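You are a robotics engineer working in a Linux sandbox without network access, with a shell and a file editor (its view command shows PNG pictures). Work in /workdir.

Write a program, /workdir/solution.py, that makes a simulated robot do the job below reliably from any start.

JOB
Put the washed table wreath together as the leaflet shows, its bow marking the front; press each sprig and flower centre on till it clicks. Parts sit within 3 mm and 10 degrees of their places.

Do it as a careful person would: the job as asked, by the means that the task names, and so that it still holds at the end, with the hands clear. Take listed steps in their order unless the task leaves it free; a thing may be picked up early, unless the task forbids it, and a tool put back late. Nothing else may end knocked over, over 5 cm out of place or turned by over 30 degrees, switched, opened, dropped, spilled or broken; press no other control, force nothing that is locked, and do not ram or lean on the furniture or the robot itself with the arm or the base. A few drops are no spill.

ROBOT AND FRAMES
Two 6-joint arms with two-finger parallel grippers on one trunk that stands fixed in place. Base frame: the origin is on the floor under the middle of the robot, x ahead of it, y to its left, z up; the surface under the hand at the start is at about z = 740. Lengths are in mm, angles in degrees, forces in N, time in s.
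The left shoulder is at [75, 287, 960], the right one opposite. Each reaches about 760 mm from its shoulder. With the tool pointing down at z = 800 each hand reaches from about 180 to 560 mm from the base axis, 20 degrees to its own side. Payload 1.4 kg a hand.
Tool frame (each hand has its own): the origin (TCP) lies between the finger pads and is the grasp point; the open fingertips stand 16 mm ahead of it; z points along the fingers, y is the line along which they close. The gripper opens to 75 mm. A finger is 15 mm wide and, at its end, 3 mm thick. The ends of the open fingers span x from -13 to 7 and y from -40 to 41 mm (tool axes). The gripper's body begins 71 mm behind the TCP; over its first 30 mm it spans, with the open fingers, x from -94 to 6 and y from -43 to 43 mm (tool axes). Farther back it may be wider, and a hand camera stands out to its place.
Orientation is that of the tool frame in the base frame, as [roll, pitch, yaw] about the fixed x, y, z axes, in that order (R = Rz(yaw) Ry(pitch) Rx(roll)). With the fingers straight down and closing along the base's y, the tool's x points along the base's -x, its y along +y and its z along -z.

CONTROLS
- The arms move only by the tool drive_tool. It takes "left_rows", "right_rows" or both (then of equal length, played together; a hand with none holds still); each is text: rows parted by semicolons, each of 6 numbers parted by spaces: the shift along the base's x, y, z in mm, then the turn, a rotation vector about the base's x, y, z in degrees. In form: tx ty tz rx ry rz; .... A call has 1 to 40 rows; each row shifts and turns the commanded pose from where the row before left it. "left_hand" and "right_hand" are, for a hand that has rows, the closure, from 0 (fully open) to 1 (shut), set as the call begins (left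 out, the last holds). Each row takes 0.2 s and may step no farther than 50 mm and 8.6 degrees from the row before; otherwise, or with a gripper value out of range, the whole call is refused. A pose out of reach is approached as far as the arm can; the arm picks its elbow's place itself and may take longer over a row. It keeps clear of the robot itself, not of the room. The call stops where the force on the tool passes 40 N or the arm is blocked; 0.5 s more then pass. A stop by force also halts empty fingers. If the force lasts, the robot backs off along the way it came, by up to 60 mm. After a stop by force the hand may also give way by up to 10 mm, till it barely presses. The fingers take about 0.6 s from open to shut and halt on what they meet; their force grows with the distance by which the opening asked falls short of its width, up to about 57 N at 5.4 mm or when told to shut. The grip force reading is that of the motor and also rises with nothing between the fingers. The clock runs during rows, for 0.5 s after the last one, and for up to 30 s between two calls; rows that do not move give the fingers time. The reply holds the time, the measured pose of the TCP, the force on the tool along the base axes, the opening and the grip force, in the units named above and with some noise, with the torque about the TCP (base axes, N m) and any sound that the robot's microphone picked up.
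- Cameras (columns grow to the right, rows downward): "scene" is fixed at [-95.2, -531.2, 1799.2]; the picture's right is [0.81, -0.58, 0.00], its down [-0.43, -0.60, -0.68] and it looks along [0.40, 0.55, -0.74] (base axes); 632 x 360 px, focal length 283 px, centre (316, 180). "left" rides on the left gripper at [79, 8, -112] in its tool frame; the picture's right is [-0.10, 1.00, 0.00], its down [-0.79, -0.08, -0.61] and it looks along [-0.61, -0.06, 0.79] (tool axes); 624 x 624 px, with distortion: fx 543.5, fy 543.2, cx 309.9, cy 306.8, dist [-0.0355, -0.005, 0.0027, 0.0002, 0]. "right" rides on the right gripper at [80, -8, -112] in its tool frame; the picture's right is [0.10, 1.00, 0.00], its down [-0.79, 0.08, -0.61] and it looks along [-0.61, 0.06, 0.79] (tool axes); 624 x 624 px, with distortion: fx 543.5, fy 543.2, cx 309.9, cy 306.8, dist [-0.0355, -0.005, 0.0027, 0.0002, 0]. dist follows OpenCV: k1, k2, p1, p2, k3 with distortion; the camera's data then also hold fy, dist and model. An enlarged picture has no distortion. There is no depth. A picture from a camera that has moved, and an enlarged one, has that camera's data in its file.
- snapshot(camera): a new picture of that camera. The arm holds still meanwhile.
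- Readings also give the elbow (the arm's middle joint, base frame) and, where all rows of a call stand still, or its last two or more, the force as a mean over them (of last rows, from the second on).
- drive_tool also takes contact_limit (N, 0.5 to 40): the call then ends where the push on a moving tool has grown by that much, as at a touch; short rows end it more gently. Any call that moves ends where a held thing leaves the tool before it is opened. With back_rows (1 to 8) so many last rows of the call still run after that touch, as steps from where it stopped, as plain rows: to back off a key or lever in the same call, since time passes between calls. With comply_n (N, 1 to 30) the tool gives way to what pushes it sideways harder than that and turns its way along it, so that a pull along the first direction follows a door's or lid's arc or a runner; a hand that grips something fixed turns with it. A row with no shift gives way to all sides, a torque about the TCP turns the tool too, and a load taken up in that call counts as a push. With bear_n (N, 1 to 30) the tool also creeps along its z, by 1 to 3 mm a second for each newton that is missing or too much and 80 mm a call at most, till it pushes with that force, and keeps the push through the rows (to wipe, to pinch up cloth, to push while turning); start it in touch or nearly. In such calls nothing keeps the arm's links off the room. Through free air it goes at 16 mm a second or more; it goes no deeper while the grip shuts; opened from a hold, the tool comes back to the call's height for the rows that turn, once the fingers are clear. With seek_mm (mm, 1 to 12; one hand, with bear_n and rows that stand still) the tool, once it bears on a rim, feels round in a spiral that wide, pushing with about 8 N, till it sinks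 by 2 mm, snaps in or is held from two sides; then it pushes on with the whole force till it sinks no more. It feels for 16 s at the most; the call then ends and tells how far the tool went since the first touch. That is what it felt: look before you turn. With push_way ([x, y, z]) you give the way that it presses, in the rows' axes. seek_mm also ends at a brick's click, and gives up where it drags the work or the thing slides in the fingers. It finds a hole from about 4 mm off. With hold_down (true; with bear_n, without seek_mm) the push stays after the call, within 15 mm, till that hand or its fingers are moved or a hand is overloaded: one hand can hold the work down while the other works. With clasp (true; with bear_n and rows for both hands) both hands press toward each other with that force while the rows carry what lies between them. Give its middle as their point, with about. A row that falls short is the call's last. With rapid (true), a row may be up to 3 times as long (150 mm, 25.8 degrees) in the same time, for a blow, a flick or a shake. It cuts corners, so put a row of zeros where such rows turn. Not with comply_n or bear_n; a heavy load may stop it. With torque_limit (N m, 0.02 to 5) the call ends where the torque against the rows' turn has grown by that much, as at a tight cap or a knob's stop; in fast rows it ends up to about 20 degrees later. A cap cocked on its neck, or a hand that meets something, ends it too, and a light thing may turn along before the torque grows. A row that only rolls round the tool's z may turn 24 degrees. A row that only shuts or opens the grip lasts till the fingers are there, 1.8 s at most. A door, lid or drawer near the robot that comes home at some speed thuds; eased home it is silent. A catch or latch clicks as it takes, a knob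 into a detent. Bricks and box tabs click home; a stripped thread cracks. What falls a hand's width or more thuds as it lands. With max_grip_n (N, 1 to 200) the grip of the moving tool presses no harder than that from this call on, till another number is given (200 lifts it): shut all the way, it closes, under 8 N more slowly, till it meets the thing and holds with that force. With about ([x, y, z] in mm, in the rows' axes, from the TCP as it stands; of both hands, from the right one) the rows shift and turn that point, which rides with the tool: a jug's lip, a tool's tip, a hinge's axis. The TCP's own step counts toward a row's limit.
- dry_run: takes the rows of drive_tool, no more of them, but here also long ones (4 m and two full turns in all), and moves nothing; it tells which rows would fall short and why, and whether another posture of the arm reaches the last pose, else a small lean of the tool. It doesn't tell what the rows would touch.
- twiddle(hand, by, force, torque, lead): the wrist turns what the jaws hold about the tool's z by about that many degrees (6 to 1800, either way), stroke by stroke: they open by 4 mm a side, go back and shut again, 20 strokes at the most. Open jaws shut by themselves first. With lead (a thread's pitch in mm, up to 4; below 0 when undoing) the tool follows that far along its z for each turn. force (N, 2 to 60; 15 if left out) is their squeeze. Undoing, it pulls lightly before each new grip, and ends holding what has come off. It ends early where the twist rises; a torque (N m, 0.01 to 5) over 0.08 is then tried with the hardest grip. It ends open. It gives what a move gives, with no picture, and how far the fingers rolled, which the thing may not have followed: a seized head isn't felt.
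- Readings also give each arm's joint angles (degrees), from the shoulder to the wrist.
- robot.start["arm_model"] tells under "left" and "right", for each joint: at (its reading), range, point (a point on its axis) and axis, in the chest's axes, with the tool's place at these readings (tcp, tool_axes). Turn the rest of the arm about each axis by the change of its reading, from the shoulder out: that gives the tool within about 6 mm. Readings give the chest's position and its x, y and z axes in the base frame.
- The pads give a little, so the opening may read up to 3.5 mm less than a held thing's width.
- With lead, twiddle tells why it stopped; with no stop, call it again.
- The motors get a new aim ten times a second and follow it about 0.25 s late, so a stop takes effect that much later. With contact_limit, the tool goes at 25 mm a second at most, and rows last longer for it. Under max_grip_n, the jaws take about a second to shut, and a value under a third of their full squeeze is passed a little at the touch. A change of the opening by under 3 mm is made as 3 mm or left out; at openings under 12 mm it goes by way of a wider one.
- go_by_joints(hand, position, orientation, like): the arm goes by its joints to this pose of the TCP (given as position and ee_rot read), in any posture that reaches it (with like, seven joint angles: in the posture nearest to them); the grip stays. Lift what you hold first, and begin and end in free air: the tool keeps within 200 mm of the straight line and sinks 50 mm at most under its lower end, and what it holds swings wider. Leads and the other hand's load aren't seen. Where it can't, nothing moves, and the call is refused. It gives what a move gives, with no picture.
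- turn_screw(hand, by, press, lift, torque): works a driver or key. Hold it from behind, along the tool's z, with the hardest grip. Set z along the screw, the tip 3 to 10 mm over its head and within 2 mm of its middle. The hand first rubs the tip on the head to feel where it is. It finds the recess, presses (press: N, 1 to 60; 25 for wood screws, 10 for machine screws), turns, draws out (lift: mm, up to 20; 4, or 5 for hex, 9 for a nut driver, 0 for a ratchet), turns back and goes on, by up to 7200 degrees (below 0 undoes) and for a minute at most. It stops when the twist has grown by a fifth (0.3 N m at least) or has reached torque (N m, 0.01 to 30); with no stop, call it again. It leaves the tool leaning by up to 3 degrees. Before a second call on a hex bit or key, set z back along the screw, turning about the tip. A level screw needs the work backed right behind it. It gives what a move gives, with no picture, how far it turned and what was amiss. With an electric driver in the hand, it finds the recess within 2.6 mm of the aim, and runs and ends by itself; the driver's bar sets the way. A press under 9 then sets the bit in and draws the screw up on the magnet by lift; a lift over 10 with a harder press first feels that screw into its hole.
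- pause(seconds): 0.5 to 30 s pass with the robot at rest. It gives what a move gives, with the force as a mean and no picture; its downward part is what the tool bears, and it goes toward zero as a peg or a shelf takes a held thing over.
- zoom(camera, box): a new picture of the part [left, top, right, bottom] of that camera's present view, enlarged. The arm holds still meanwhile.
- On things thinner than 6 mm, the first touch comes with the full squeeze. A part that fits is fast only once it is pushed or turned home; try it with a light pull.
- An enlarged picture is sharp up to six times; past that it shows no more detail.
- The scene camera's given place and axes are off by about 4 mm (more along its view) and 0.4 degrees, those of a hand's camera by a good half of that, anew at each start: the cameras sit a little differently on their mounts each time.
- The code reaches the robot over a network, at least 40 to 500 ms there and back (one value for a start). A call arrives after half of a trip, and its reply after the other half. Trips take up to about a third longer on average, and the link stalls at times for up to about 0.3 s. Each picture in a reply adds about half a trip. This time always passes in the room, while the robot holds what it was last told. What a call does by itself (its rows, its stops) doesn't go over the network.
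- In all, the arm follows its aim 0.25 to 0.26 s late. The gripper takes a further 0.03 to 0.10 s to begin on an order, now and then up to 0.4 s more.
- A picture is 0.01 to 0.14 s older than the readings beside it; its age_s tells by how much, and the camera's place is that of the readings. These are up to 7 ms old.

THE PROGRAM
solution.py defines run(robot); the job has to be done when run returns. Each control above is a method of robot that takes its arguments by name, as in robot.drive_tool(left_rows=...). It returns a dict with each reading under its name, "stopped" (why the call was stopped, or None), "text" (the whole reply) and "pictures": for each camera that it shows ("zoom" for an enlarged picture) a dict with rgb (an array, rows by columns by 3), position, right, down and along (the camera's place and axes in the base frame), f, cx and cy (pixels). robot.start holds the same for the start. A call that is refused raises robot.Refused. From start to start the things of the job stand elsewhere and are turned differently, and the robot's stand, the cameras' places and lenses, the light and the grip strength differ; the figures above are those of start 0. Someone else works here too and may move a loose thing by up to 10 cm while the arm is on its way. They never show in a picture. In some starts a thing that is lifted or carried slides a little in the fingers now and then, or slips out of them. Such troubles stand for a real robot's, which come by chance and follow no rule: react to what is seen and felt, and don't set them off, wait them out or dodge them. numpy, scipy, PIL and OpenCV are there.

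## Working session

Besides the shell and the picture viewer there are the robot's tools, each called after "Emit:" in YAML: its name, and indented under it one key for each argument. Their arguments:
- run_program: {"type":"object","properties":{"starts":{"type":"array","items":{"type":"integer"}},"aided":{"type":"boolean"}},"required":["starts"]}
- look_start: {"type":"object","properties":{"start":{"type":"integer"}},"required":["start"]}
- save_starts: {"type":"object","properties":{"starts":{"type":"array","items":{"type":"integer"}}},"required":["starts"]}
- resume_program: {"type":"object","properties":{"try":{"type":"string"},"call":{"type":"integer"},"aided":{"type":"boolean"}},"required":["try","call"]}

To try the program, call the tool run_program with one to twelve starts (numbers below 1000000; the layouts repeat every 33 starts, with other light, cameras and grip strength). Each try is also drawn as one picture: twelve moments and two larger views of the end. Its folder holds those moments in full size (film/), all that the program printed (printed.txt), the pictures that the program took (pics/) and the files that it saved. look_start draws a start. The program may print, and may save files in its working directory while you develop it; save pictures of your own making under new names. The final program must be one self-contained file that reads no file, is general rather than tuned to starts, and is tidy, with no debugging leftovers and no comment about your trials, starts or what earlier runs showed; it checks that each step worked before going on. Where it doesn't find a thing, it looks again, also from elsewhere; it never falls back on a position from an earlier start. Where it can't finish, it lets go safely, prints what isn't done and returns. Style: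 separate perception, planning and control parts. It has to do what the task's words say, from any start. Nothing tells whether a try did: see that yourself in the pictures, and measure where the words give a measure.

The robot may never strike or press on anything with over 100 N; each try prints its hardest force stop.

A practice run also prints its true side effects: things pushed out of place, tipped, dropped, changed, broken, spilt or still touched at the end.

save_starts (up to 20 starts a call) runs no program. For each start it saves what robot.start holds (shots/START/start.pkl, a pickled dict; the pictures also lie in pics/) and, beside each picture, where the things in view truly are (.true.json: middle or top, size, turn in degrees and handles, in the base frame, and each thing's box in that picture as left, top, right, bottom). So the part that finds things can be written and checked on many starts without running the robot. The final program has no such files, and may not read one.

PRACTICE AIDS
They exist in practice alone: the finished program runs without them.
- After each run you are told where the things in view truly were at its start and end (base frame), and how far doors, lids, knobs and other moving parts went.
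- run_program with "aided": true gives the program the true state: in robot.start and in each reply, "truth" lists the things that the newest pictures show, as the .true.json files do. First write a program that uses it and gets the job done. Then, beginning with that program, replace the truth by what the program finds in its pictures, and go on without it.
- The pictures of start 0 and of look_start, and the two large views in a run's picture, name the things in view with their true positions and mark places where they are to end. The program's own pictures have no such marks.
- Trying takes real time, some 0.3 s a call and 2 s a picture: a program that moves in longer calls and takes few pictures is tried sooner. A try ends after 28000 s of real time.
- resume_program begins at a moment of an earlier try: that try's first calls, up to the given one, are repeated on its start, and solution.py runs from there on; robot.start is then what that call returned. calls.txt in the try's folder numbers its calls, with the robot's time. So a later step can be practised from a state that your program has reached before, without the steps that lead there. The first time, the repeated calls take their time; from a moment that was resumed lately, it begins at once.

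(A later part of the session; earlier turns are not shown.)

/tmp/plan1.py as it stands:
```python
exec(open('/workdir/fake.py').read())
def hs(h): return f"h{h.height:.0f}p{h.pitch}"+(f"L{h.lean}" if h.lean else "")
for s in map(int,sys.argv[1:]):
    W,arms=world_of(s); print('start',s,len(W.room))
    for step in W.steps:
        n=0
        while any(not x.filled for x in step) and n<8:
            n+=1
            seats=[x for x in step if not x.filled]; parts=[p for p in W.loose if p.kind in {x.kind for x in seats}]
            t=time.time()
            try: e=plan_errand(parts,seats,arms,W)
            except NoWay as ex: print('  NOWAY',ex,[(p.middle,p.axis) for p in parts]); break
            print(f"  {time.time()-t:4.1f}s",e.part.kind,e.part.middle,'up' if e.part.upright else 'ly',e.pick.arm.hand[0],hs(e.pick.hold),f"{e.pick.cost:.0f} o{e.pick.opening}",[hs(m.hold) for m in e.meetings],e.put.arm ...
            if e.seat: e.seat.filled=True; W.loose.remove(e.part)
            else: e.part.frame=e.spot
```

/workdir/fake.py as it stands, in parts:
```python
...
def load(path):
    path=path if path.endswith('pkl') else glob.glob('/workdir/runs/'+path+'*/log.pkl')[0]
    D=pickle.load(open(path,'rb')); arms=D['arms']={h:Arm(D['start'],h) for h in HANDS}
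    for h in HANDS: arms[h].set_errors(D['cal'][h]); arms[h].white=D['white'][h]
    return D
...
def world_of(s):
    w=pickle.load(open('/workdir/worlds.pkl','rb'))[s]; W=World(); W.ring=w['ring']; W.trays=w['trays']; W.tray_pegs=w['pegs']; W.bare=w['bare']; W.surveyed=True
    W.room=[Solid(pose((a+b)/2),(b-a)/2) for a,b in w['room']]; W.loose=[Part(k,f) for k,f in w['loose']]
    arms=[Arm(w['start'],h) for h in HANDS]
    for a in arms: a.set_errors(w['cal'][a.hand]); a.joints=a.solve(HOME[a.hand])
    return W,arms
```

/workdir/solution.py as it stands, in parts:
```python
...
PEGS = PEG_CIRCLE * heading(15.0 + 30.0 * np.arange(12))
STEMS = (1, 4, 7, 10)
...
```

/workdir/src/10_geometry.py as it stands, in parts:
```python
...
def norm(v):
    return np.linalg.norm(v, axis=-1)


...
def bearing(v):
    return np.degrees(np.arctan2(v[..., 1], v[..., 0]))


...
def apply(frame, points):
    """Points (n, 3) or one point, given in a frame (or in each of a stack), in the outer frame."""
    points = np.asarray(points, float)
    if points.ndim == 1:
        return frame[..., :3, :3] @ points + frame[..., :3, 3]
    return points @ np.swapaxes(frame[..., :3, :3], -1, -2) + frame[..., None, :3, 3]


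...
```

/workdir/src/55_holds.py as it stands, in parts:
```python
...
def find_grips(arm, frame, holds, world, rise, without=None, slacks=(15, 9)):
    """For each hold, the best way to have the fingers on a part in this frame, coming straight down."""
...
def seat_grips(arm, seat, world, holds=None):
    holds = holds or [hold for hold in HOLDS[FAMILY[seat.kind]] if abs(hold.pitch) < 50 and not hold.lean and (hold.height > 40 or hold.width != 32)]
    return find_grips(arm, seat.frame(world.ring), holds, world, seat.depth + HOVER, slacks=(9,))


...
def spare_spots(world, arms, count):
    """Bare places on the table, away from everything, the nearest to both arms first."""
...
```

```bash
cd /workdir; (python3 /tmp/plan1.py 35 36 37 38 > /tmp/a.txt &  python3 /tmp/plan1.py 39 40 41 42 43 > /tmp/b.txt; wait); cat /tmp/a.txt /tmp/b.txt | awk '/start|NOWAY|STAGE|L90|L-90/ || $(NF)>6 || / [0-9][0-9] o/'
```

```text
start 35 249
   2.0s pink [ 604.7 -309.7  757.9] up r h3p24 3 o63 [] r h3p24 4 STAGE
   0.2s pink [331.8   4.8 744. ] up l h4p36 4 o63 [] l h4p36 7 
   0.1s centre [ 430.  -258.9  749.6] up r h6p36 2 o33 [] r h6p36 7 
   1.3s centre [ 656.4 -273.5  748.7] up r h6p36 9 o33 [] r h6p36 3 STAGE
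   0.2s centre [331.8   4.8 748. ] up l h6p36 2 o33 [] l h6p36 7 
start 36 151
  22.7s leaf [631.5 430.  759.6] ly l h30p0L90 13 o75 ['h49p-15'] r h49p-15 6 
   4.1s pink [ 613.3 -205.2  757.9] up r h3p24 3 o63 [] r h3p24 4 STAGE
   2.2s purple [ 534.8 -208.3  757.8] up r h2p0 2 o63 [] r h2p0 3 STAGE
   0.2s centre [ 633.6 -304.1  747.5] up r h6p36 2 o33 [] r h6p36 7 
   3.0s centre [ 444.6 -239.6  751.2] up r h4p0 0 o33 [] r h4p0 1 STAGE
   1.6s centre [ 582.2 -304.6  747.7] up r h5p12 0 o33 [] r h5p12 1 STAGE
start 37 265
   0.1s purple [ 548.8 -321.9  758. ] up r h0p36 2 o63 [] r h0p36 7 
start 38 260
   0.5s leaf [665.4 353.9 756.8] ly l h30p0L-90 4 o75 ['h22p120', 'h49p30'] l h49p30 3 
   1.1s purple [ 594.9 -206.2  758. ] up r h3p24 3 o63 [] r h3p24 4 STAGE
   0.2s centre [ 664.3 -276.2  747.9] up r h6p36 2 o33 [] r h6p36 7 
   0.1s centre [ 661.1 -343.9  748.1] up r h6p36 2 o33 [] r h6p36 7 
   1.1s centre [ 408.  -367.1  748.4] up r h4p0 1 o33 [] r h4p0 1 STAGE
start 39 243
   1.6s berry [254.3 474.4 760.7] ly l h22p-90 10 o47 ['h49p15'] r h49p15 3 
   0.9s leaf [596.8 372.8 755.7] ly l h22p-90 1 o47 ['h49p45'] r h49p45 9 
   2.1s pink [ 473.4 -291.6  758. ] up r h2p0 2 o63 [] r h2p0 3 STAGE
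   0.1s centre [ 356.4 -396.   747.7] up r h6p36 2 o33 [] r h6p36 8 
start 40 210
   0.1s centre [ 329.6 -400.3  751.6] up r h9p24 10 o33 [] r h9p24 7 
start 41 170
   1.4s pink [ 643.9 -310.3  757.9] up r h4p36 4 o63 [] r h4p36 5 STAGE
   0.2s centre [ 504.9 -390.7  747.6] up r h6p36 4 o33 [] r h6p36 7 
  NOWAY no way found to bring a centre part to its place [(array([ 699.7, -246.9,  748.6]), array([0., 0., 1.]))]
start 42 179
   0.6s leaf [573.6 254.5 758.7] ly l h30p0L90 6 o75 ['h22p120', 'h49p45'] l h49p45 3 
start 43 241
   3.4s purple [ 617.2 -146.2  759. ] up r h3p24 3 o63 [] r h3p24 4 STAGE
  NOWAY no way found to bring a pink part to its place [(array([ 614.7, -235.7,  758.7]), array([0., 0., 1.]))]
   0.2s centre [ 438.8 -217.7  752.4] up r h6p36 2 o33 [] r h6p36 7 
   3.0s centre [ 502.6 -333.9  747.9] up r h4p0 0 o33 [] r h4p0 1 STAGE
   1.1s centre [ 614.2 -323.6  748.9] up r h5p24 1 o33 [] r h5p24 2 STAGE
```

```bash
cd /workdir; cat > /tmp/t.py <<'EOF'
exec(open('/workdir/fake.py').read())
for s in range(33,44):
    W,arms=world_of(s)
    if s==33: print(arms[0].kinematics.limits.T, arms[0].kinematics.base, arms[1].kinematics.base)
    st=apply(W.ring,PEGS[list(STEMS)])
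    print(s,W.ring[:2,3],round(bearing(W.ring[:3,0])),'R',norm((st-arms[1].kinematics.base)[:,:2]).round(),'L',norm((st-arms[0].kinematics.base)[:,:2]).round(), 'maxpart R',max(norm((p.middle-arms[1].kinematics.base)[:2]) for p in W.loose if p.family!='sprig').round(), [tuple(x[:2].round().astype(int).tolist()) for x in spare_spots(W,arms,5)])
EOF
python3 /tmp/t.py; grep -A20 "start 43" /tmp/b.txt
```

```text
[[-148.  -88.    2.  -88.    2. -118.]
 [ 173.  118.  175.   88.  178.  118.]] [ 60.  299.8 960. ] [  60.  -300.2  960. ]
33 [415.9  19.7] 131 R [422. 420. 543. 545.] L [383. 508. 528. 410.] maxpart R 542.0 [(266, -20), (276, -70), (276, 90), (266, -120), (316, -100)]
34 [411.3 -47.1] 11 R [516. 411. 351. 470.] L [485. 408. 517. 581.] maxpart R 557.0 [(271, 23), (271, 73), (321, 83), (271, -117), (271, 123)]
35 [511.8  44.8] 72 R [590. 482. 559. 655.] L [448. 476. 594. 572.] maxpart R 597.0 [(332, 5), (332, -45), (332, 55), (382, -45), (332, -95)]
36 [478.9 169. ] 162 R [548. 603. 712. 666.] L [381. 504. 506. 383.] maxpart R 581.0 [(329, -1), (379, -1), (329, 49), (379, 49), (429, -1)]
37 [429.4 -34. ] 171 R [367. 463. 543. 463.] L [487. 584. 524. 412.] maxpart R 501.0 [(269, -4), (269, 46), (269, -54), (269, 96), (269, -104)]
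38 [497.5  82.1] 1 R [669. 580. 493. 595.] L [522. 406. 470. 573.] maxpart R 605.0 [(327, 2), (327, -48), (327, 52), (377, -18), (327, -98)]
39 [417.6  94.3] -100 R [519. 618. 559. 447.] L [494. 457. 335. 383.] maxpart R 498.0 [(238, 4), (288, 4), (238, 54), (268, -46), (318, -36)]
40 [388.7  -9.3] 20 R [521. 412. 360. 480.] L [433. 369. 486. 536.] maxpart R 494.0 [(229, 1), (229, -49), (229, 51), (229, -99), (229, 101)]
41 [467.6  60. ] -110 R [525. 629. 575. 460.] L [548. 528. 404. 429.] maxpart R 642.0 [(358, -50), (358, -100), (408, -90), (358, 170), (458, -100)]
42 [402.4 -49.6] -60 R [485. 496. 375. 360.] L [567. 450. 416. 540.] maxpart R 576.0 [(282, 50), (282, 100), (332, 90), (282, -150), (282, 150)]
43 [507.3 120.4] -160 R [533. 652. 696. 587.] L [485. 570. 495. 394.] maxpart R 578.0 [(327, 0), (377, 0), (327, -50), (327, 50), (327, 100)]
start 43 241
   0.1s candle [ 449.6 -145.2  796.8] up l h64p45 2 o65 [] l h64p45 5 
   3.8s berry [449.1 367.3 760.4] ly l h22p-90 2 o47 ['h49p45'] r h49p45 3 
   1.2s berry [517.3 358.4 760.5] ly l h22p120 6 o41 ['h49p45'] r h49p45 3 
   1.3s berry [385.5 458.4 759.3] ly l h49p90 0 o47 ['h22p-150', 'h49p30'] l h49p30 3 
   1.3s berry [703.4 429.1 756.4] ly l h49p-45 9 o41 ['h22p-120', 'h49p15'] l h49p15 3 
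   1.6s leaf [601.1 394.5 775.1] up l h49p30 0 o47 [] l h49p30 3 
   1.7s leaf [569.2 475.8 759.6] ly l h22p-60 0 o47 ['h49p30'] r h49p30 3 
   1.7s leaf [362.  401.4 759.3] ly l h22p-90 3 o47 ['h49p30'] r h49p30 3 
   0.9s leaf [468.1 468.5 759.7] ly l h49p105 3 o47 ['h22p-150', 'h49p30'] l h49p30 3 
   0.4s purple [ 536.4 -233.8  758.6] up r h-0p24 1 o63 [] r h-0p24 4 
   0.2s pink [ 538.5 -143.6  759.1] up r h0p36 2 o63 [] r h0p36 5 
   3.4s purple [ 617.2 -146.2  759. ] up r h3p24 3 o63 [] r h3p24 4 STAGE
   0.3s purple [377.3   0.4 744. ] up l h3p12 2 o63 [] l h3p12 5 
  NOWAY no way found to bring a pink part to its place [(array([ 614.7, -235.7,  758.7]), array([0., 0., 1.]))]
   0.4s centre [ 470.4 -406.9  748.2] up r h5p24 1 o33 [] r h5p24 5 
   0.2s centre [ 438.8 -217.7  752.4] up r h6p36 2 o33 [] r h6p36 7 
   3.0s centre [ 502.6 -333.9  747.9] up r h4p0 0 o33 [] r h4p0 1 STAGE
   0.2s centre [327.3   0.4 748. ] up l h5p12 0 o33 [] l h5p12 5 
   1.1s centre [ 614.2 -323.6  748.9] up r h5p24 1 o33 [] r h5p24 2 STAGE
   0.2s centre [377.3   0.4 748. ] up l h6p36 2 o33 [] l h6p36 5 
```

```bash
cd /workdir; cat > /tmp/t.py <<'EOF'
exec(open('/workdir/fake.py').read())
def hs(h): return f"h{h.height:.0f}p{h.pitch}"+(f"L{h.lean}" if h.lean else "")
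for s in (43,41):
  W,arms=world_of(s)
  for st in W.steps[:3]:
    for x in st: x.filled=True
  W.loose=[p for p in W.loose if p.family in('flower','centre')]
  for k in (3,4):
    for seat in W.steps[k]:
        print(s,seat.kind,[(a.hand[0],[(hs(g.hold),round(g.cost)) for g in seat_grips(a,seat,W)]) for a in arms])
    for x in W.steps[k]: x.filled=True
  for p in W.loose: print(p.kind,p.middle,[(hs(g.hold),round(g.cost)) for g in find_grips(arms[1],p.frame,HOLDS[p.family],W,RISE,p)])
EOF
python3 /tmp/t.py
```

```text
43 purple [('l', [('h-1p12', 3), ('h-0p24', 3), ('h0p36', 5), ('h3p12', 5), ('h3p24', 5), ('h4p36', 7)]), ('r', [('h-0p24', 4), ('h3p24', 6), ('h0p36', 6), ('h4p36', 8)])]
43 pink [('l', []), ('r', [])]
43 purple [('l', [('h-1p12', 3), ('h-0p24', 3), ('h0p36', 5), ('h3p12', 5), ('h3p24', 5), ('h4p36', 7)]), ('r', [])]
43 pink [('l', [('h-2p0', 3), ('h-1p-12', 4), ('h-1p12', 4), ('h-0p24', 5), ('h2p0', 5), ('h3p-12', 6), ('h3p12', 6), ('h3p24', 7), ('h0p36', 7), ('h4p36', 9)]), ('r', [('h0p36', 5), ('h4p36', 7)])]
43 centre [('l', [('h5p12', 5), ('h5p24', 5), ('h6p36', 7), ('h8p12', 7), ('h9p24', 7), ('h5p-12', 8), ('h4p0', 8), ('h9p36', 9), ('h8p-12', 9), ('h7p0', 10)]), ('r', [('h5p24', 5), ('h6p36', 7), ('h9p24', 7), ('h9p36', 9), ('h5p-12', 9), ('h8p-12', 12)])]
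43 centre [('l', [('h6p36', 7), ('h9p36', 9)]), ('r', [])]
43 centre [('l', [('h5p12', 5), ('h5p24', 5), ('h6p36', 7), ('h8p12', 7), ('h5p-12', 7), ('h9p24', 7), ('h9p36', 9), ('h8p-12', 9), ('h4p0', 10), ('h7p0', 12)]), ('r', [])]
43 centre [('l', [('h4p0', 5), ('h5p12', 5), ('h5p24', 5), ('h5p-12', 6), ('h7p0', 7), ('h6p36', 7), ('h8p12', 7), ('h9p24', 7), ('h8p-12', 8), ('h9p36', 9)]), ('r', [('h6p36', 7), ('h9p36', 9)])]
pink [ 614.7 -235.7  758.7] [('h-0p24', 1), ('h0p36', 2), ('h3p24', 3), ('h4p36', 4), ('h-1p-12', 7), ('h3p-12', 9)]
pink [ 538.5 -143.6  759.1] [('h-1p12', 0), ('h-0p24', 1), ('h-2p0', 1), ('h-1p-12', 1), ('h0p36', 2), ('h3p12', 2), ('h3p24', 3), ('h2p0', 3), ('h3p-12', 3), ('h4p36', 4)]
purple [ 536.4 -233.8  758.6] [('h-1p12', 0), ('h-2p0', 0), ('h-0p24', 1), ('h-1p-12', 1), ('h0p36', 2), ('h3p12', 2), ('h2p0', 3), ('h3p24', 3), ('h3p-12', 3), ('h4p36', 4)]
purple [ 617.2 -146.2  759. ] [('h-0p24', 1), ('h0p36', 2), ('h3p24', 3), ('h4p36', 4)]
centre [ 470.4 -406.9  748.2] [('h4p0', 0), ('h5p12', 0), ('h5p-12', 1), ('h5p24', 1), ('h6p36', 2), ('h7p0', 4), ('h8p12', 4), ('h8p-12', 5), ('h9p24', 5), ('h9p36', 6)]
centre [ 502.6 -333.9  747.9] [('h4p0', 0), ('h5p12', 0), ('h5p-12', 1), ('h5p24', 1), ('h6p36', 2), ('h7p0', 4), ('h8p12', 4), ('h8p-12', 5), ('h9p24', 5), ('h9p36', 6)]
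centre [ 614.2 -323.6  748.9] [('h5p24', 1), ('h6p36', 2), ('h5p-12', 3), ('h9p24', 5), ('h9p36', 6), ('h8p-12', 7)]
centre [ 438.8 -217.7  752.4] [('h4p0', 0), ('h5p12', 0), ('h5p-12', 0), ('h5p24', 1), ('h6p36', 2), ('h7p0', 4), ('h8p12', 4), ('h8p-12', 4), ('h9p24', 5), ('h9p36', 6)]
41 purple [('l', [('h0p36', 6), ('h-0p24', 6), ('h4p36', 7), ('h3p24', 9)]), ('r', [('h-0p24', 3), ('h0p36', 5), ('h3p24', 5), ('h4p36', 7)])]
41 pink [('l', [('h-0p24', 4), ('h0p36', 5), ('h3p24', 6), ('h4p36', 7)]), ('r', [])]
41 purple [('l', [('h-2p0', 3), ('h-1p12', 3), ('h-0p24', 4), ('h2p0', 5), ('h3p12', 5), ('h-1p-12', 6), ('h0p36', 6), ('h3p24', 6), ('h3p-12', 8), ('h4p36', 8)]), ('r', [('h0p36', 5), ('h4p36', 7)])]
41 pink [('l', [('h-2p0', 3), ('h-1p12', 3), ('h-0p24', 3), ('h2p0', 5), ('h3p12', 5), ('h0p36', 5), ('h3p24', 5), ('h4p36', 7)]), ('r', [('h-1p12', 3), ('h-2p0', 4), ('h-1p-12', 4), ('h-0p24', 4), ('h3p12', 5), ('h2p0', 6), ('h3p-12', 6), ('h3p24', 6), ('h0p36', 7), ('h4p36', 9)])]
41 centre [('l', [('h5p24', 5), ('h6p36', 7), ('h9p24', 7), ('h9p36', 9), ('h8p-12', 14), ('h5p-12', 20)]), ('r', [('h5p24', 5), ('h6p36', 7), ('h9p24', 7), ('h5p-12', 8), ('h9p36', 9), ('h8p-12', 10)])]
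41 centre [('l', [('h5p24', 5), ('h6p36', 7), ('h9p24', 7), ('h9p36', 9), ('h8p-12', 16), ('h5p-12', 20)]), ('r', [])]
41 centre [('l', [('h4p0', 5), ('h5p12', 5), ('h5p24', 5), ('h5p-12', 6), ('h7p0', 7), ('h6p36', 7), ('h8p12', 7), ('h9p24', 7), ('h8p-12', 8), ('h9p36', 9)]), ('r', [('h6p36', 7), ('h9p36', 9)])]
41 centre [('l', [('h5p12', 5), ('h4p0', 5), ('h5p24', 5), ('h5p-12', 6), ('h6p36', 7), ('h8p12', 7), ('h7p0', 7), ('h9p24', 7), ('h8p-12', 8), ('h9p36', 9)]), ('r', [('h5p12', 5), ('h5p24', 5), ('h4p0', 6), ('h5p-12', 6), ('h6p36', 7), ('h8p12', 7), ('h9p24', 7), ('h7p0', 8), ('h8p-12', 8), ('h9p36', 9)])]
pink [ 565.4 -220.4  758.1] [('h-1p12', 0), ('h-0p24', 1), ('h-1p-12', 2), ('h-2p0', 2), ('h0p36', 2), ('h3p12', 2), ('h3p24', 3), ('h3p-12', 4), ('h2p0', 4), ('h4p36', 4)]
pink [ 643.9 -310.3  757.9] [('h0p36', 2), ('h4p36', 4)]
purple [ 565.4 -310.5  757.9] [('h-1p12', 0), ('h-0p24', 1), ('h-2p0', 2), ('h-1p-12', 2), ('h0p36', 2), ('h3p12', 2), ('h3p24', 3), ('h2p0', 4), ('h3p-12', 4), ('h4p36', 4)]
purple [ 643.3 -220.2  757.9] [('h0p36', 2), ('h4p36', 4)]
centre [ 504.9 -390.7  747.6] [('h4p0', 1), ('h5p12', 1), ('h5p-12', 1), ('h5p24', 2), ('h6p36', 4), ('h7p0', 5), ('h8p12', 5), ('h8p-12', 5), ('h9p24', 6), ('h9p36', 8)]
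centre [ 483.4 -338.9  751. ] [('h4p0', 0), ('h5p12', 0), ('h5p-12', 1), ('h5p24', 1), ('h6p36', 2), ('h7p0', 4), ('h8p12', 4), ('h8p-12', 5), ('h9p24', 5), ('h9p36', 6)]
centre [ 508.6 -231.7  750.5] [('h4p0', 0), ('h5p12', 0), ('h5p24', 1), ('h5p-12', 1), ('h6p36', 2), ('h7p0', 4), ('h8p12', 4), ('h9p24', 5), ('h8p-12', 5), ('h9p36', 6)]
centre [ 699.7 -246.9  748.6] []
```

```bash
cd /workdir; ls -lt old | head -20; grep -l "run_up\|runup" old/* 2>/dev/null; ls runs
```

```text
total 32
drwxr-xr-x 2 agent agent 4096 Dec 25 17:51 src1
-rw-r--r-- 1 agent agent 5046 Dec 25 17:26 ex_arm.py
-rw-r--r-- 1 agent agent 4146 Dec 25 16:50 ringfit.py
-rw-r--r-- 1 agent agent 1075 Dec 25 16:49 cam.py
-rw-r--r-- 1 agent agent  656 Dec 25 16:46 ex_lib.py
-rw-r--r-- 1 agent agent 1825 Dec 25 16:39 kin.py
002_start1
003_start0
004_start0
004_start1
004_start2
004_start3
005_start0
005_start1
005_start7
006_start0
007_start0
008_start0
009_start0
010_start0
011_start0
011_start1
012_start1
013_start33
013_start34
013_start35
013_start36
013_start37
013_start38
013_start39
013_start40
013_start41
013_start42
013_start43
013_start44
```

```bash
cd /workdir; ls /tmp/*.py | tr '\n' ' '; grep -l -i "run_up\|runup\|run-up" /tmp/*.py old/*.py old/src1/* runs/01[012]*/*.py 2>/dev/null; ls runs/012_start1; cat runs/012_start1/printed.txt | head -50; python3 - <<'EOF'
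import pickle
D=pickle.load(open('runs/013_start33/log.pkl','rb'))
print(D['calls'][5][2].keys())
print([e['truth'] for e in D['views']][5][:2] if D['views'][5]['truth'] else None)
print(D['start'].keys())
EOF
```

```text
/tmp/cal1.py /tmp/cal2.py /tmp/cal3.py /tmp/cal4.py /tmp/cal5.py /tmp/cal6.py /tmp/ev.py /tmp/g.py /tmp/plan1.py /tmp/recal.py /tmp/show.py /tmp/t.py /tmp/worlds.py runs/011_start0/solution.py
runs/011_start1/solution.py
runs/012_start1/solution.py
calls.txt
film
film.png
log.pkl
pics
printed.txt
solution.py
right 5 [-1.  -2.5  2.5 -1.6 -2.5 -2. ] mean [ 0.3 -0.8 -0.3] sd [3. 3. 3.] jm [ 19.   1. -10.   6.  19.  12.] jsd [ 7. 13. 23. 17. 14. 14.]
right 10 [-1.  -2.5  2.5 -1.6 -2.5 -2. ] mean [ 1.1 -1.5 -0. ] sd [3. 4. 4.] jm [ 35. -18.  30. -23.  26.  24.] jsd [ 7. 12. 26. 18.  9. 12.]
right big8 [ 1.7 -2.6  2.6 -1.7  2.9 -2.8] mean [ 3.   0.2 -0.7] sd [6. 6. 6.] jm [ 28. -79. 126. -45.  25.  35.] jsd [ 5. 29. 42. 29. 10. 12.]
right 5hold [-1.  -2.5  2.5 -1.6 -2.5 -2. ] mean [ 3.9  0.3 -1.4] sd [3. 4. 3.] jm [  40. -107.  159.  -50.   37.   35.] jsd [ 8. 15. 28. 20. 12. 13.]
right ease [ 1.7 -2.6  2.6 -1.7  2.9 -2.8] mean [ 4.6  1.  -1.2] sd [7. 6. 4.] jm [  29. -121.  190.  -58.   23.   47.] jsd [10. 17. 30. 12. 17. 10.]
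right 5 [-1.  -1.9  2.2 -1.6 -2.1  2.4] mean [ 4.   0.6 -1.8] sd [6. 2. 7.] jm [ 30. -95. 128. -25.  36.  40.] jsd [ 5. 16. 24. 11.  8. 11.]
right 10 [-1.  -1.9  2.2 -1.6 -2.1  2.4] mean [ 3.5  0.5 -1.7] sd [7. 5. 4.] jm [ 31. -88. 116. -22.  38.  17.] jsd [ 6. 17. 30. 16. 13. 10.]
right big8 [-1.7 -2.6  3.7 -3.  -3.9  2.1] mean [ 3.3  1.6 -2.6] sd [4. 4. 5.] jm [ 17. -83.  83.  22.  21.   2.] jsd [ 4. 17. 32. 27. 10. 11.]
right 5hold [-1.  -1.9  2.2 -1.6 -2.1  2.4] mean [ 3.3  1.7 -2.1] sd [3. 3. 7.] jm [ 16. -75.  77.  27.  19.  -7.] jsd [ 5. 21. 40. 31. 14.  8.]
right ease [-1.7 -2.6  3.7 -3.  -3.9  2.1] mean [ 3.   2.6 -3.3] sd [7. 5. 6.] jm [  7. -93.  84.  36.  15. -22.] jsd [ 5. 12. 20. 16. 18. 11.]
left 5 [ 1.  -2.7  1.9 -1.4  2.   2. ] mean [-0.3 -0.1 -0.3] sd [5. 3. 6.] jm [ -2. -11.   8.  -8.   3.   1.] jsd [ 8.  5. 11.  9. 14. 14.]
left 10 [ 1.  -2.7  1.9 -1.4  2.   2. ] mean [-0.8 -1.1  0. ] sd [5. 2. 3.] jm [-22. -11.  16. -13.  -0. -15.] jsd [ 7. 14. 14.  8. 11. 21.]
left big8 [-2.3 -3.3  2.2 -1.9 -3.4  2.3] mean [-0.5 -2.  -0.3] sd [5. 3. 6.] jm [-33.   2.  -8.  28.  -8. -25.] jsd [ 8. 13. 14. 10. 15. 10.]
left 5hold [ 1.  -2.7  1.9 -1.4  2.   2. ] mean [-1.1 -2.3 -1.2] sd [4. 5. 3.] jm [-47.  -8. -17.  39. -15. -44.] jsd [ 9.  9. 11. 13.  7.  9.]
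left ease [-2.3 -3.3  2.2 -1.9 -3.4  2.3] mean [-1.8 -2.  -1.2] sd [4. 6. 3.] jm [-43.  14. -47.  53.  -3. -43.] jsd [ 7. 13. 10. 10. 10.  7.]
dict_keys(['stopped', 'time_s', 'left_position', 'left_ee_rot', 'left_force', 'left_moment', 'left_width', 'left_grip_force', 'left_joint angles', 'left_elbow', 'right_position', 'right_ee_rot', 'right_force', 'right_moment', 'right_width', 'right_grip_force', 'right_joint angles', 'right_elbow', "left joints allow a turn about the tool's z of", 'chest position', 'chest axes', 'head pan, tilt'])
[{'name': 'wreath ring', 'centre': [416.0, 20.0, 779.0], 'size': [242.0, 242.0, 78.0], 'yaw': -139.0, 'tilt': 0, 'foot_top_z': [740.0, 818.0]}, {'name': 'plastic flower', 'centre': [555.0, -240.0, 758.0], 'size': [48.0, 48.0, 8.0], 'yaw': -85.0, 'tilt': 0, 'foot_top_z': [754.0, 762.0]}]
dict_keys(['stopped', 'text', 'time_s', 'left_position', 'left_ee_rot', 'left_force', 'left_moment', 'left_width', 'left_grip_force', 'left_joint angles', 'left_elbow', 'right_position', 'right_ee_rot', 'right_force', 'right_moment', 'right_width', 'right_grip_force', 'right_joint angles', 'right_elbow', 'chest position', 'chest axes', 'head pan, tilt', 'truth', 'pictures', 'arm_model'])
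```

```bash
cd /workdir; awk '/development hooks/{f=1} f' runs/012_start1/solution.py | tail -62; awk '/development hooks/{f=1} f' runs/011_start0/solution.py | grep -n -i -A22 "def run_up\|def land" | head -70
```

```text
(no output)
```

```bash
cd /workdir; grep -n -i -A48 "def run_up" runs/012_start1/solution.py | head -80
```

```text
564:def run_up(a,T,pivot,rise=8,need=1.0,amp=1.0):
565-    w=amp*np.array(list(itertools.product([-3,-2,-1,0,1,2,3.],repeat=3)))
566-    S=pose(pivot+rise*Z,from_rotvec(w))@pose(-pivot)@T
567-    d=a.joints_for(S)-a.joints_for(T)
568-    sc=np.minimum(np.abs(d)/need,1).min(-1)-.03*np.abs(d).max(-1)
569-    i=np.nanargmax(sc); return d[i],w[i]
570-def land(a,T,back,trim,ts):
571-    q=a.joints_for(T)+trim; q0=q+back
572-    a.follow([a.goal+(q0-a.goal)*.5,q0,q0]+[q0-back*t for t in ts])
573-    return a.joints_for(T)-a.read
574-def body(robot):
575-    for h in HANDS: ARMS[h]=Arm(robot,h)
576-    for h in HANDS: ARMS[h].swing(HOME[h])
577-    rng=np.random.default_rng(0)
578-    for h,P,yaw,pitch in [('right',[411,-59,880],30,0),('right',[480,60,880],50,30),('left',[330,100,880],-80,0)]:
579-        a=ARMS[h]; T=pose(P,tool_down(yaw,pitch)); pivot=T[:3,3]-40*Z; loc=apply(inverse(T),pivot)
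580-        a.swing(shifted(T,20*Z))
581-        for name,need,amp,ts in [('5',1,1,np.linspace(0,1,6)[1:]),('10',1,1,np.linspace(0,1,11)[1:]),('big8',1.6,1.5,np.linspace(0,1,9)[1:]),('5hold',1,1,np.r_[np.linspace(0,1,6)[1:],1,1,1]),('ease',1.6,1.5,1-np.linspace(1,0,9)[1:]**1.6)]:
582-            back,w=run_up(a,T,pivot,8,need,amp)
583-            trim=np.zeros(6); out=[]; es=[]
584-            for i in range(9):
585-                d=rng.uniform(-3,3,3); B=shifted(T,d); e=land(a,B,back,trim,ts); es.append(e)
586-                out.append(apply(a.tool,loc)-apply(B,loc))
587-            out=np.array(out)[1:]; print(h,name,back,'mean',out.mean(0),'sd',np.round(out.std(0)*10),'jm',np.round(np.mean(es[1:],0)*100),'jsd',np.round(np.std(es[1:],0)*100))
588-        a.swing(HOME[h])
```

```bash
cd /workdir; cat /tmp/worlds.py; grep -h -i "heard\|stopped" runs/00[6-9]*/printed.txt runs/01[01]*/printed.txt | cut -c1-220 | sort | uniq -c | sort -rn | head -12; head -c 1500 runs/013_start33/calls.txt
```

```text
exec(open('/workdir/fake.py').read())
out={}
for s in range(33,44):
    D=load(f'013_start{s}'); x,y=D['ring'][:2,3]; W=World(); W.ring=D['ring']; t0=time.time(); W.surveyed=True
    for h,yr,want in (('left',(y+130,y+580),dict(berry=4,leaf=4)),('right',(y-580,y-130),dict(candle=1,pink=2,purple=2,centre=4))):
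        vs=[view_of(D,e) for e in D['views'] if e['who']=='survey' and e['hand']==h]
        ev=Evidence(vs); xr=(x-200,x+400)
        tr=find_tray(ev,(xr,yr)); W.trays+=[tr] if tr is not None else []
        ps=find_parts(ev,want,(xr,yr),W); W.loose+=ps
        if h=='left': W.tray_pegs+=[apply(tr,[a,b,756.]) for a in (-108,-36,36,108) for b in (-43,43)]
        else: W.tray_pegs+=[np.r_[p.middle[:2],760] for p in ps if p.family=='flower']
    ev=Evidence([view_of(D,e) for e in D['views']])
    W.bare,W.room=find_clutter(ev,((x-200,x+400),(y-580,y+580)),W)
    T=[t for e in D['views'] for t in e['truth'] if 'size' in t]; r=[t['centre'] for t in T if t['name']=='wreath ring'][0]; off=np.r_[D['ring'][:2,3]-r[:2],0]
    err=[]
    for p in W.loose:
        t=min(T,key=lambda t:norm(t['centre']+off-p.middle)); err.append(norm(t['centre']+off-p.middle))
    print(s,'t%.1f'%(time.time()-t0),len(W.loose),len(W.room),np.round(err).astype(int))
    out[s]=dict(ring=W.ring,trays=W.trays,pegs=W.tray_pegs,bare=W.bare,room=[(c.low,c.high) for c in W.room],loose=[(p.kind,p.frame) for p in W.loose],start={k:v for k,v in D['start'].items()},cal=D['cal'])
pickle.dump(out,open('/workdir/worlds.pkl','wb'))
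      1   ! touch stopped in row 7 (left hand): the force on the tool changed by as much as was asked; the commanded pose now lies on the row's line, as far along as the tool got {'stopped in row 7 (left hand)': "the force on th
      1   !  stopped in row 1 (left hand): the force on the tool passed its limit at 40 N (the readings are from after the stop); the commanded pose is now the measured one {'stops so far': '1, the hardest at 40 N', 'stopped in 
      1   !  None {'heard': 'snap'}
1 2.6 s drive_tool
2 5.2 s drive_tool
3 9.7 s drive_tool
4 9.7 s snapshot
5 14.4 s drive_tool
6 17.6 s drive_tool
7 17.7 s snapshot
8 22.8 s drive_tool
9 22.9 s snapshot
10 26.4 s drive_tool
11 26.5 s snapshot
12 30.3 s drive_tool
13 30.4 s snapshot
14 38.1 s drive_tool
15 38.2 s snapshot
16 42.8 s drive_tool
17 42.9 s snapshot
18 47.1 s drive_tool
19 47.2 s snapshot
20 52.3 s drive_tool
21 57.8 s drive_tool
22 57.9 s snapshot
23 61.6 s drive_tool
24 61.7 s snapshot
25 66.5 s drive_tool
26 66.6 s snapshot
27 69.9 s drive_tool
28 70.0 s snapshot
29 76.7 s drive_tool
30 76.8 s snapshot
31 81.0 s drive_tool
32 81.1 s snapshot
33 85.0 s drive_tool
34 85.1 s snapshot
35 90.6 s drive_tool
36 93.8 s drive_tool
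37 93.9 s snapshot
38 97.0 s drive_tool
39 97.1 s snapshot
40 100.8 s drive_tool
41 100.9 s snapshot
42 103.2 s drive_tool
43 103.2 s snapshot
44 110.1 s drive_tool
45 110.2 s snapshot
46 112.9 s drive_tool
47 113.0 s snapshot
48 116.9 s drive_tool
49 117.0 s snapshot
50 121.8 s drive_tool
51 121.9 s snapshot
52 127.2 s drive_tool
53 131.0 s drive_tool
54 131.1 s snapshot
55 134.2 s drive_tool
56 134.3 s snapshot
57 136.9 s drive_tool
58 137.0 s snapshot
59 139.1 s drive_tool
60 139.2 s snapshot
61 141.7 s drive_tool
62 141.8 s snapshot
63 144.2 s drive_tool
64 144.3 s snapshot
65 149.8 s drive_tool
66 149.9 s snapshot
67 151.9 s drive_tool
68 152.0 s snapshot
69 155.7 s drive_tool
```

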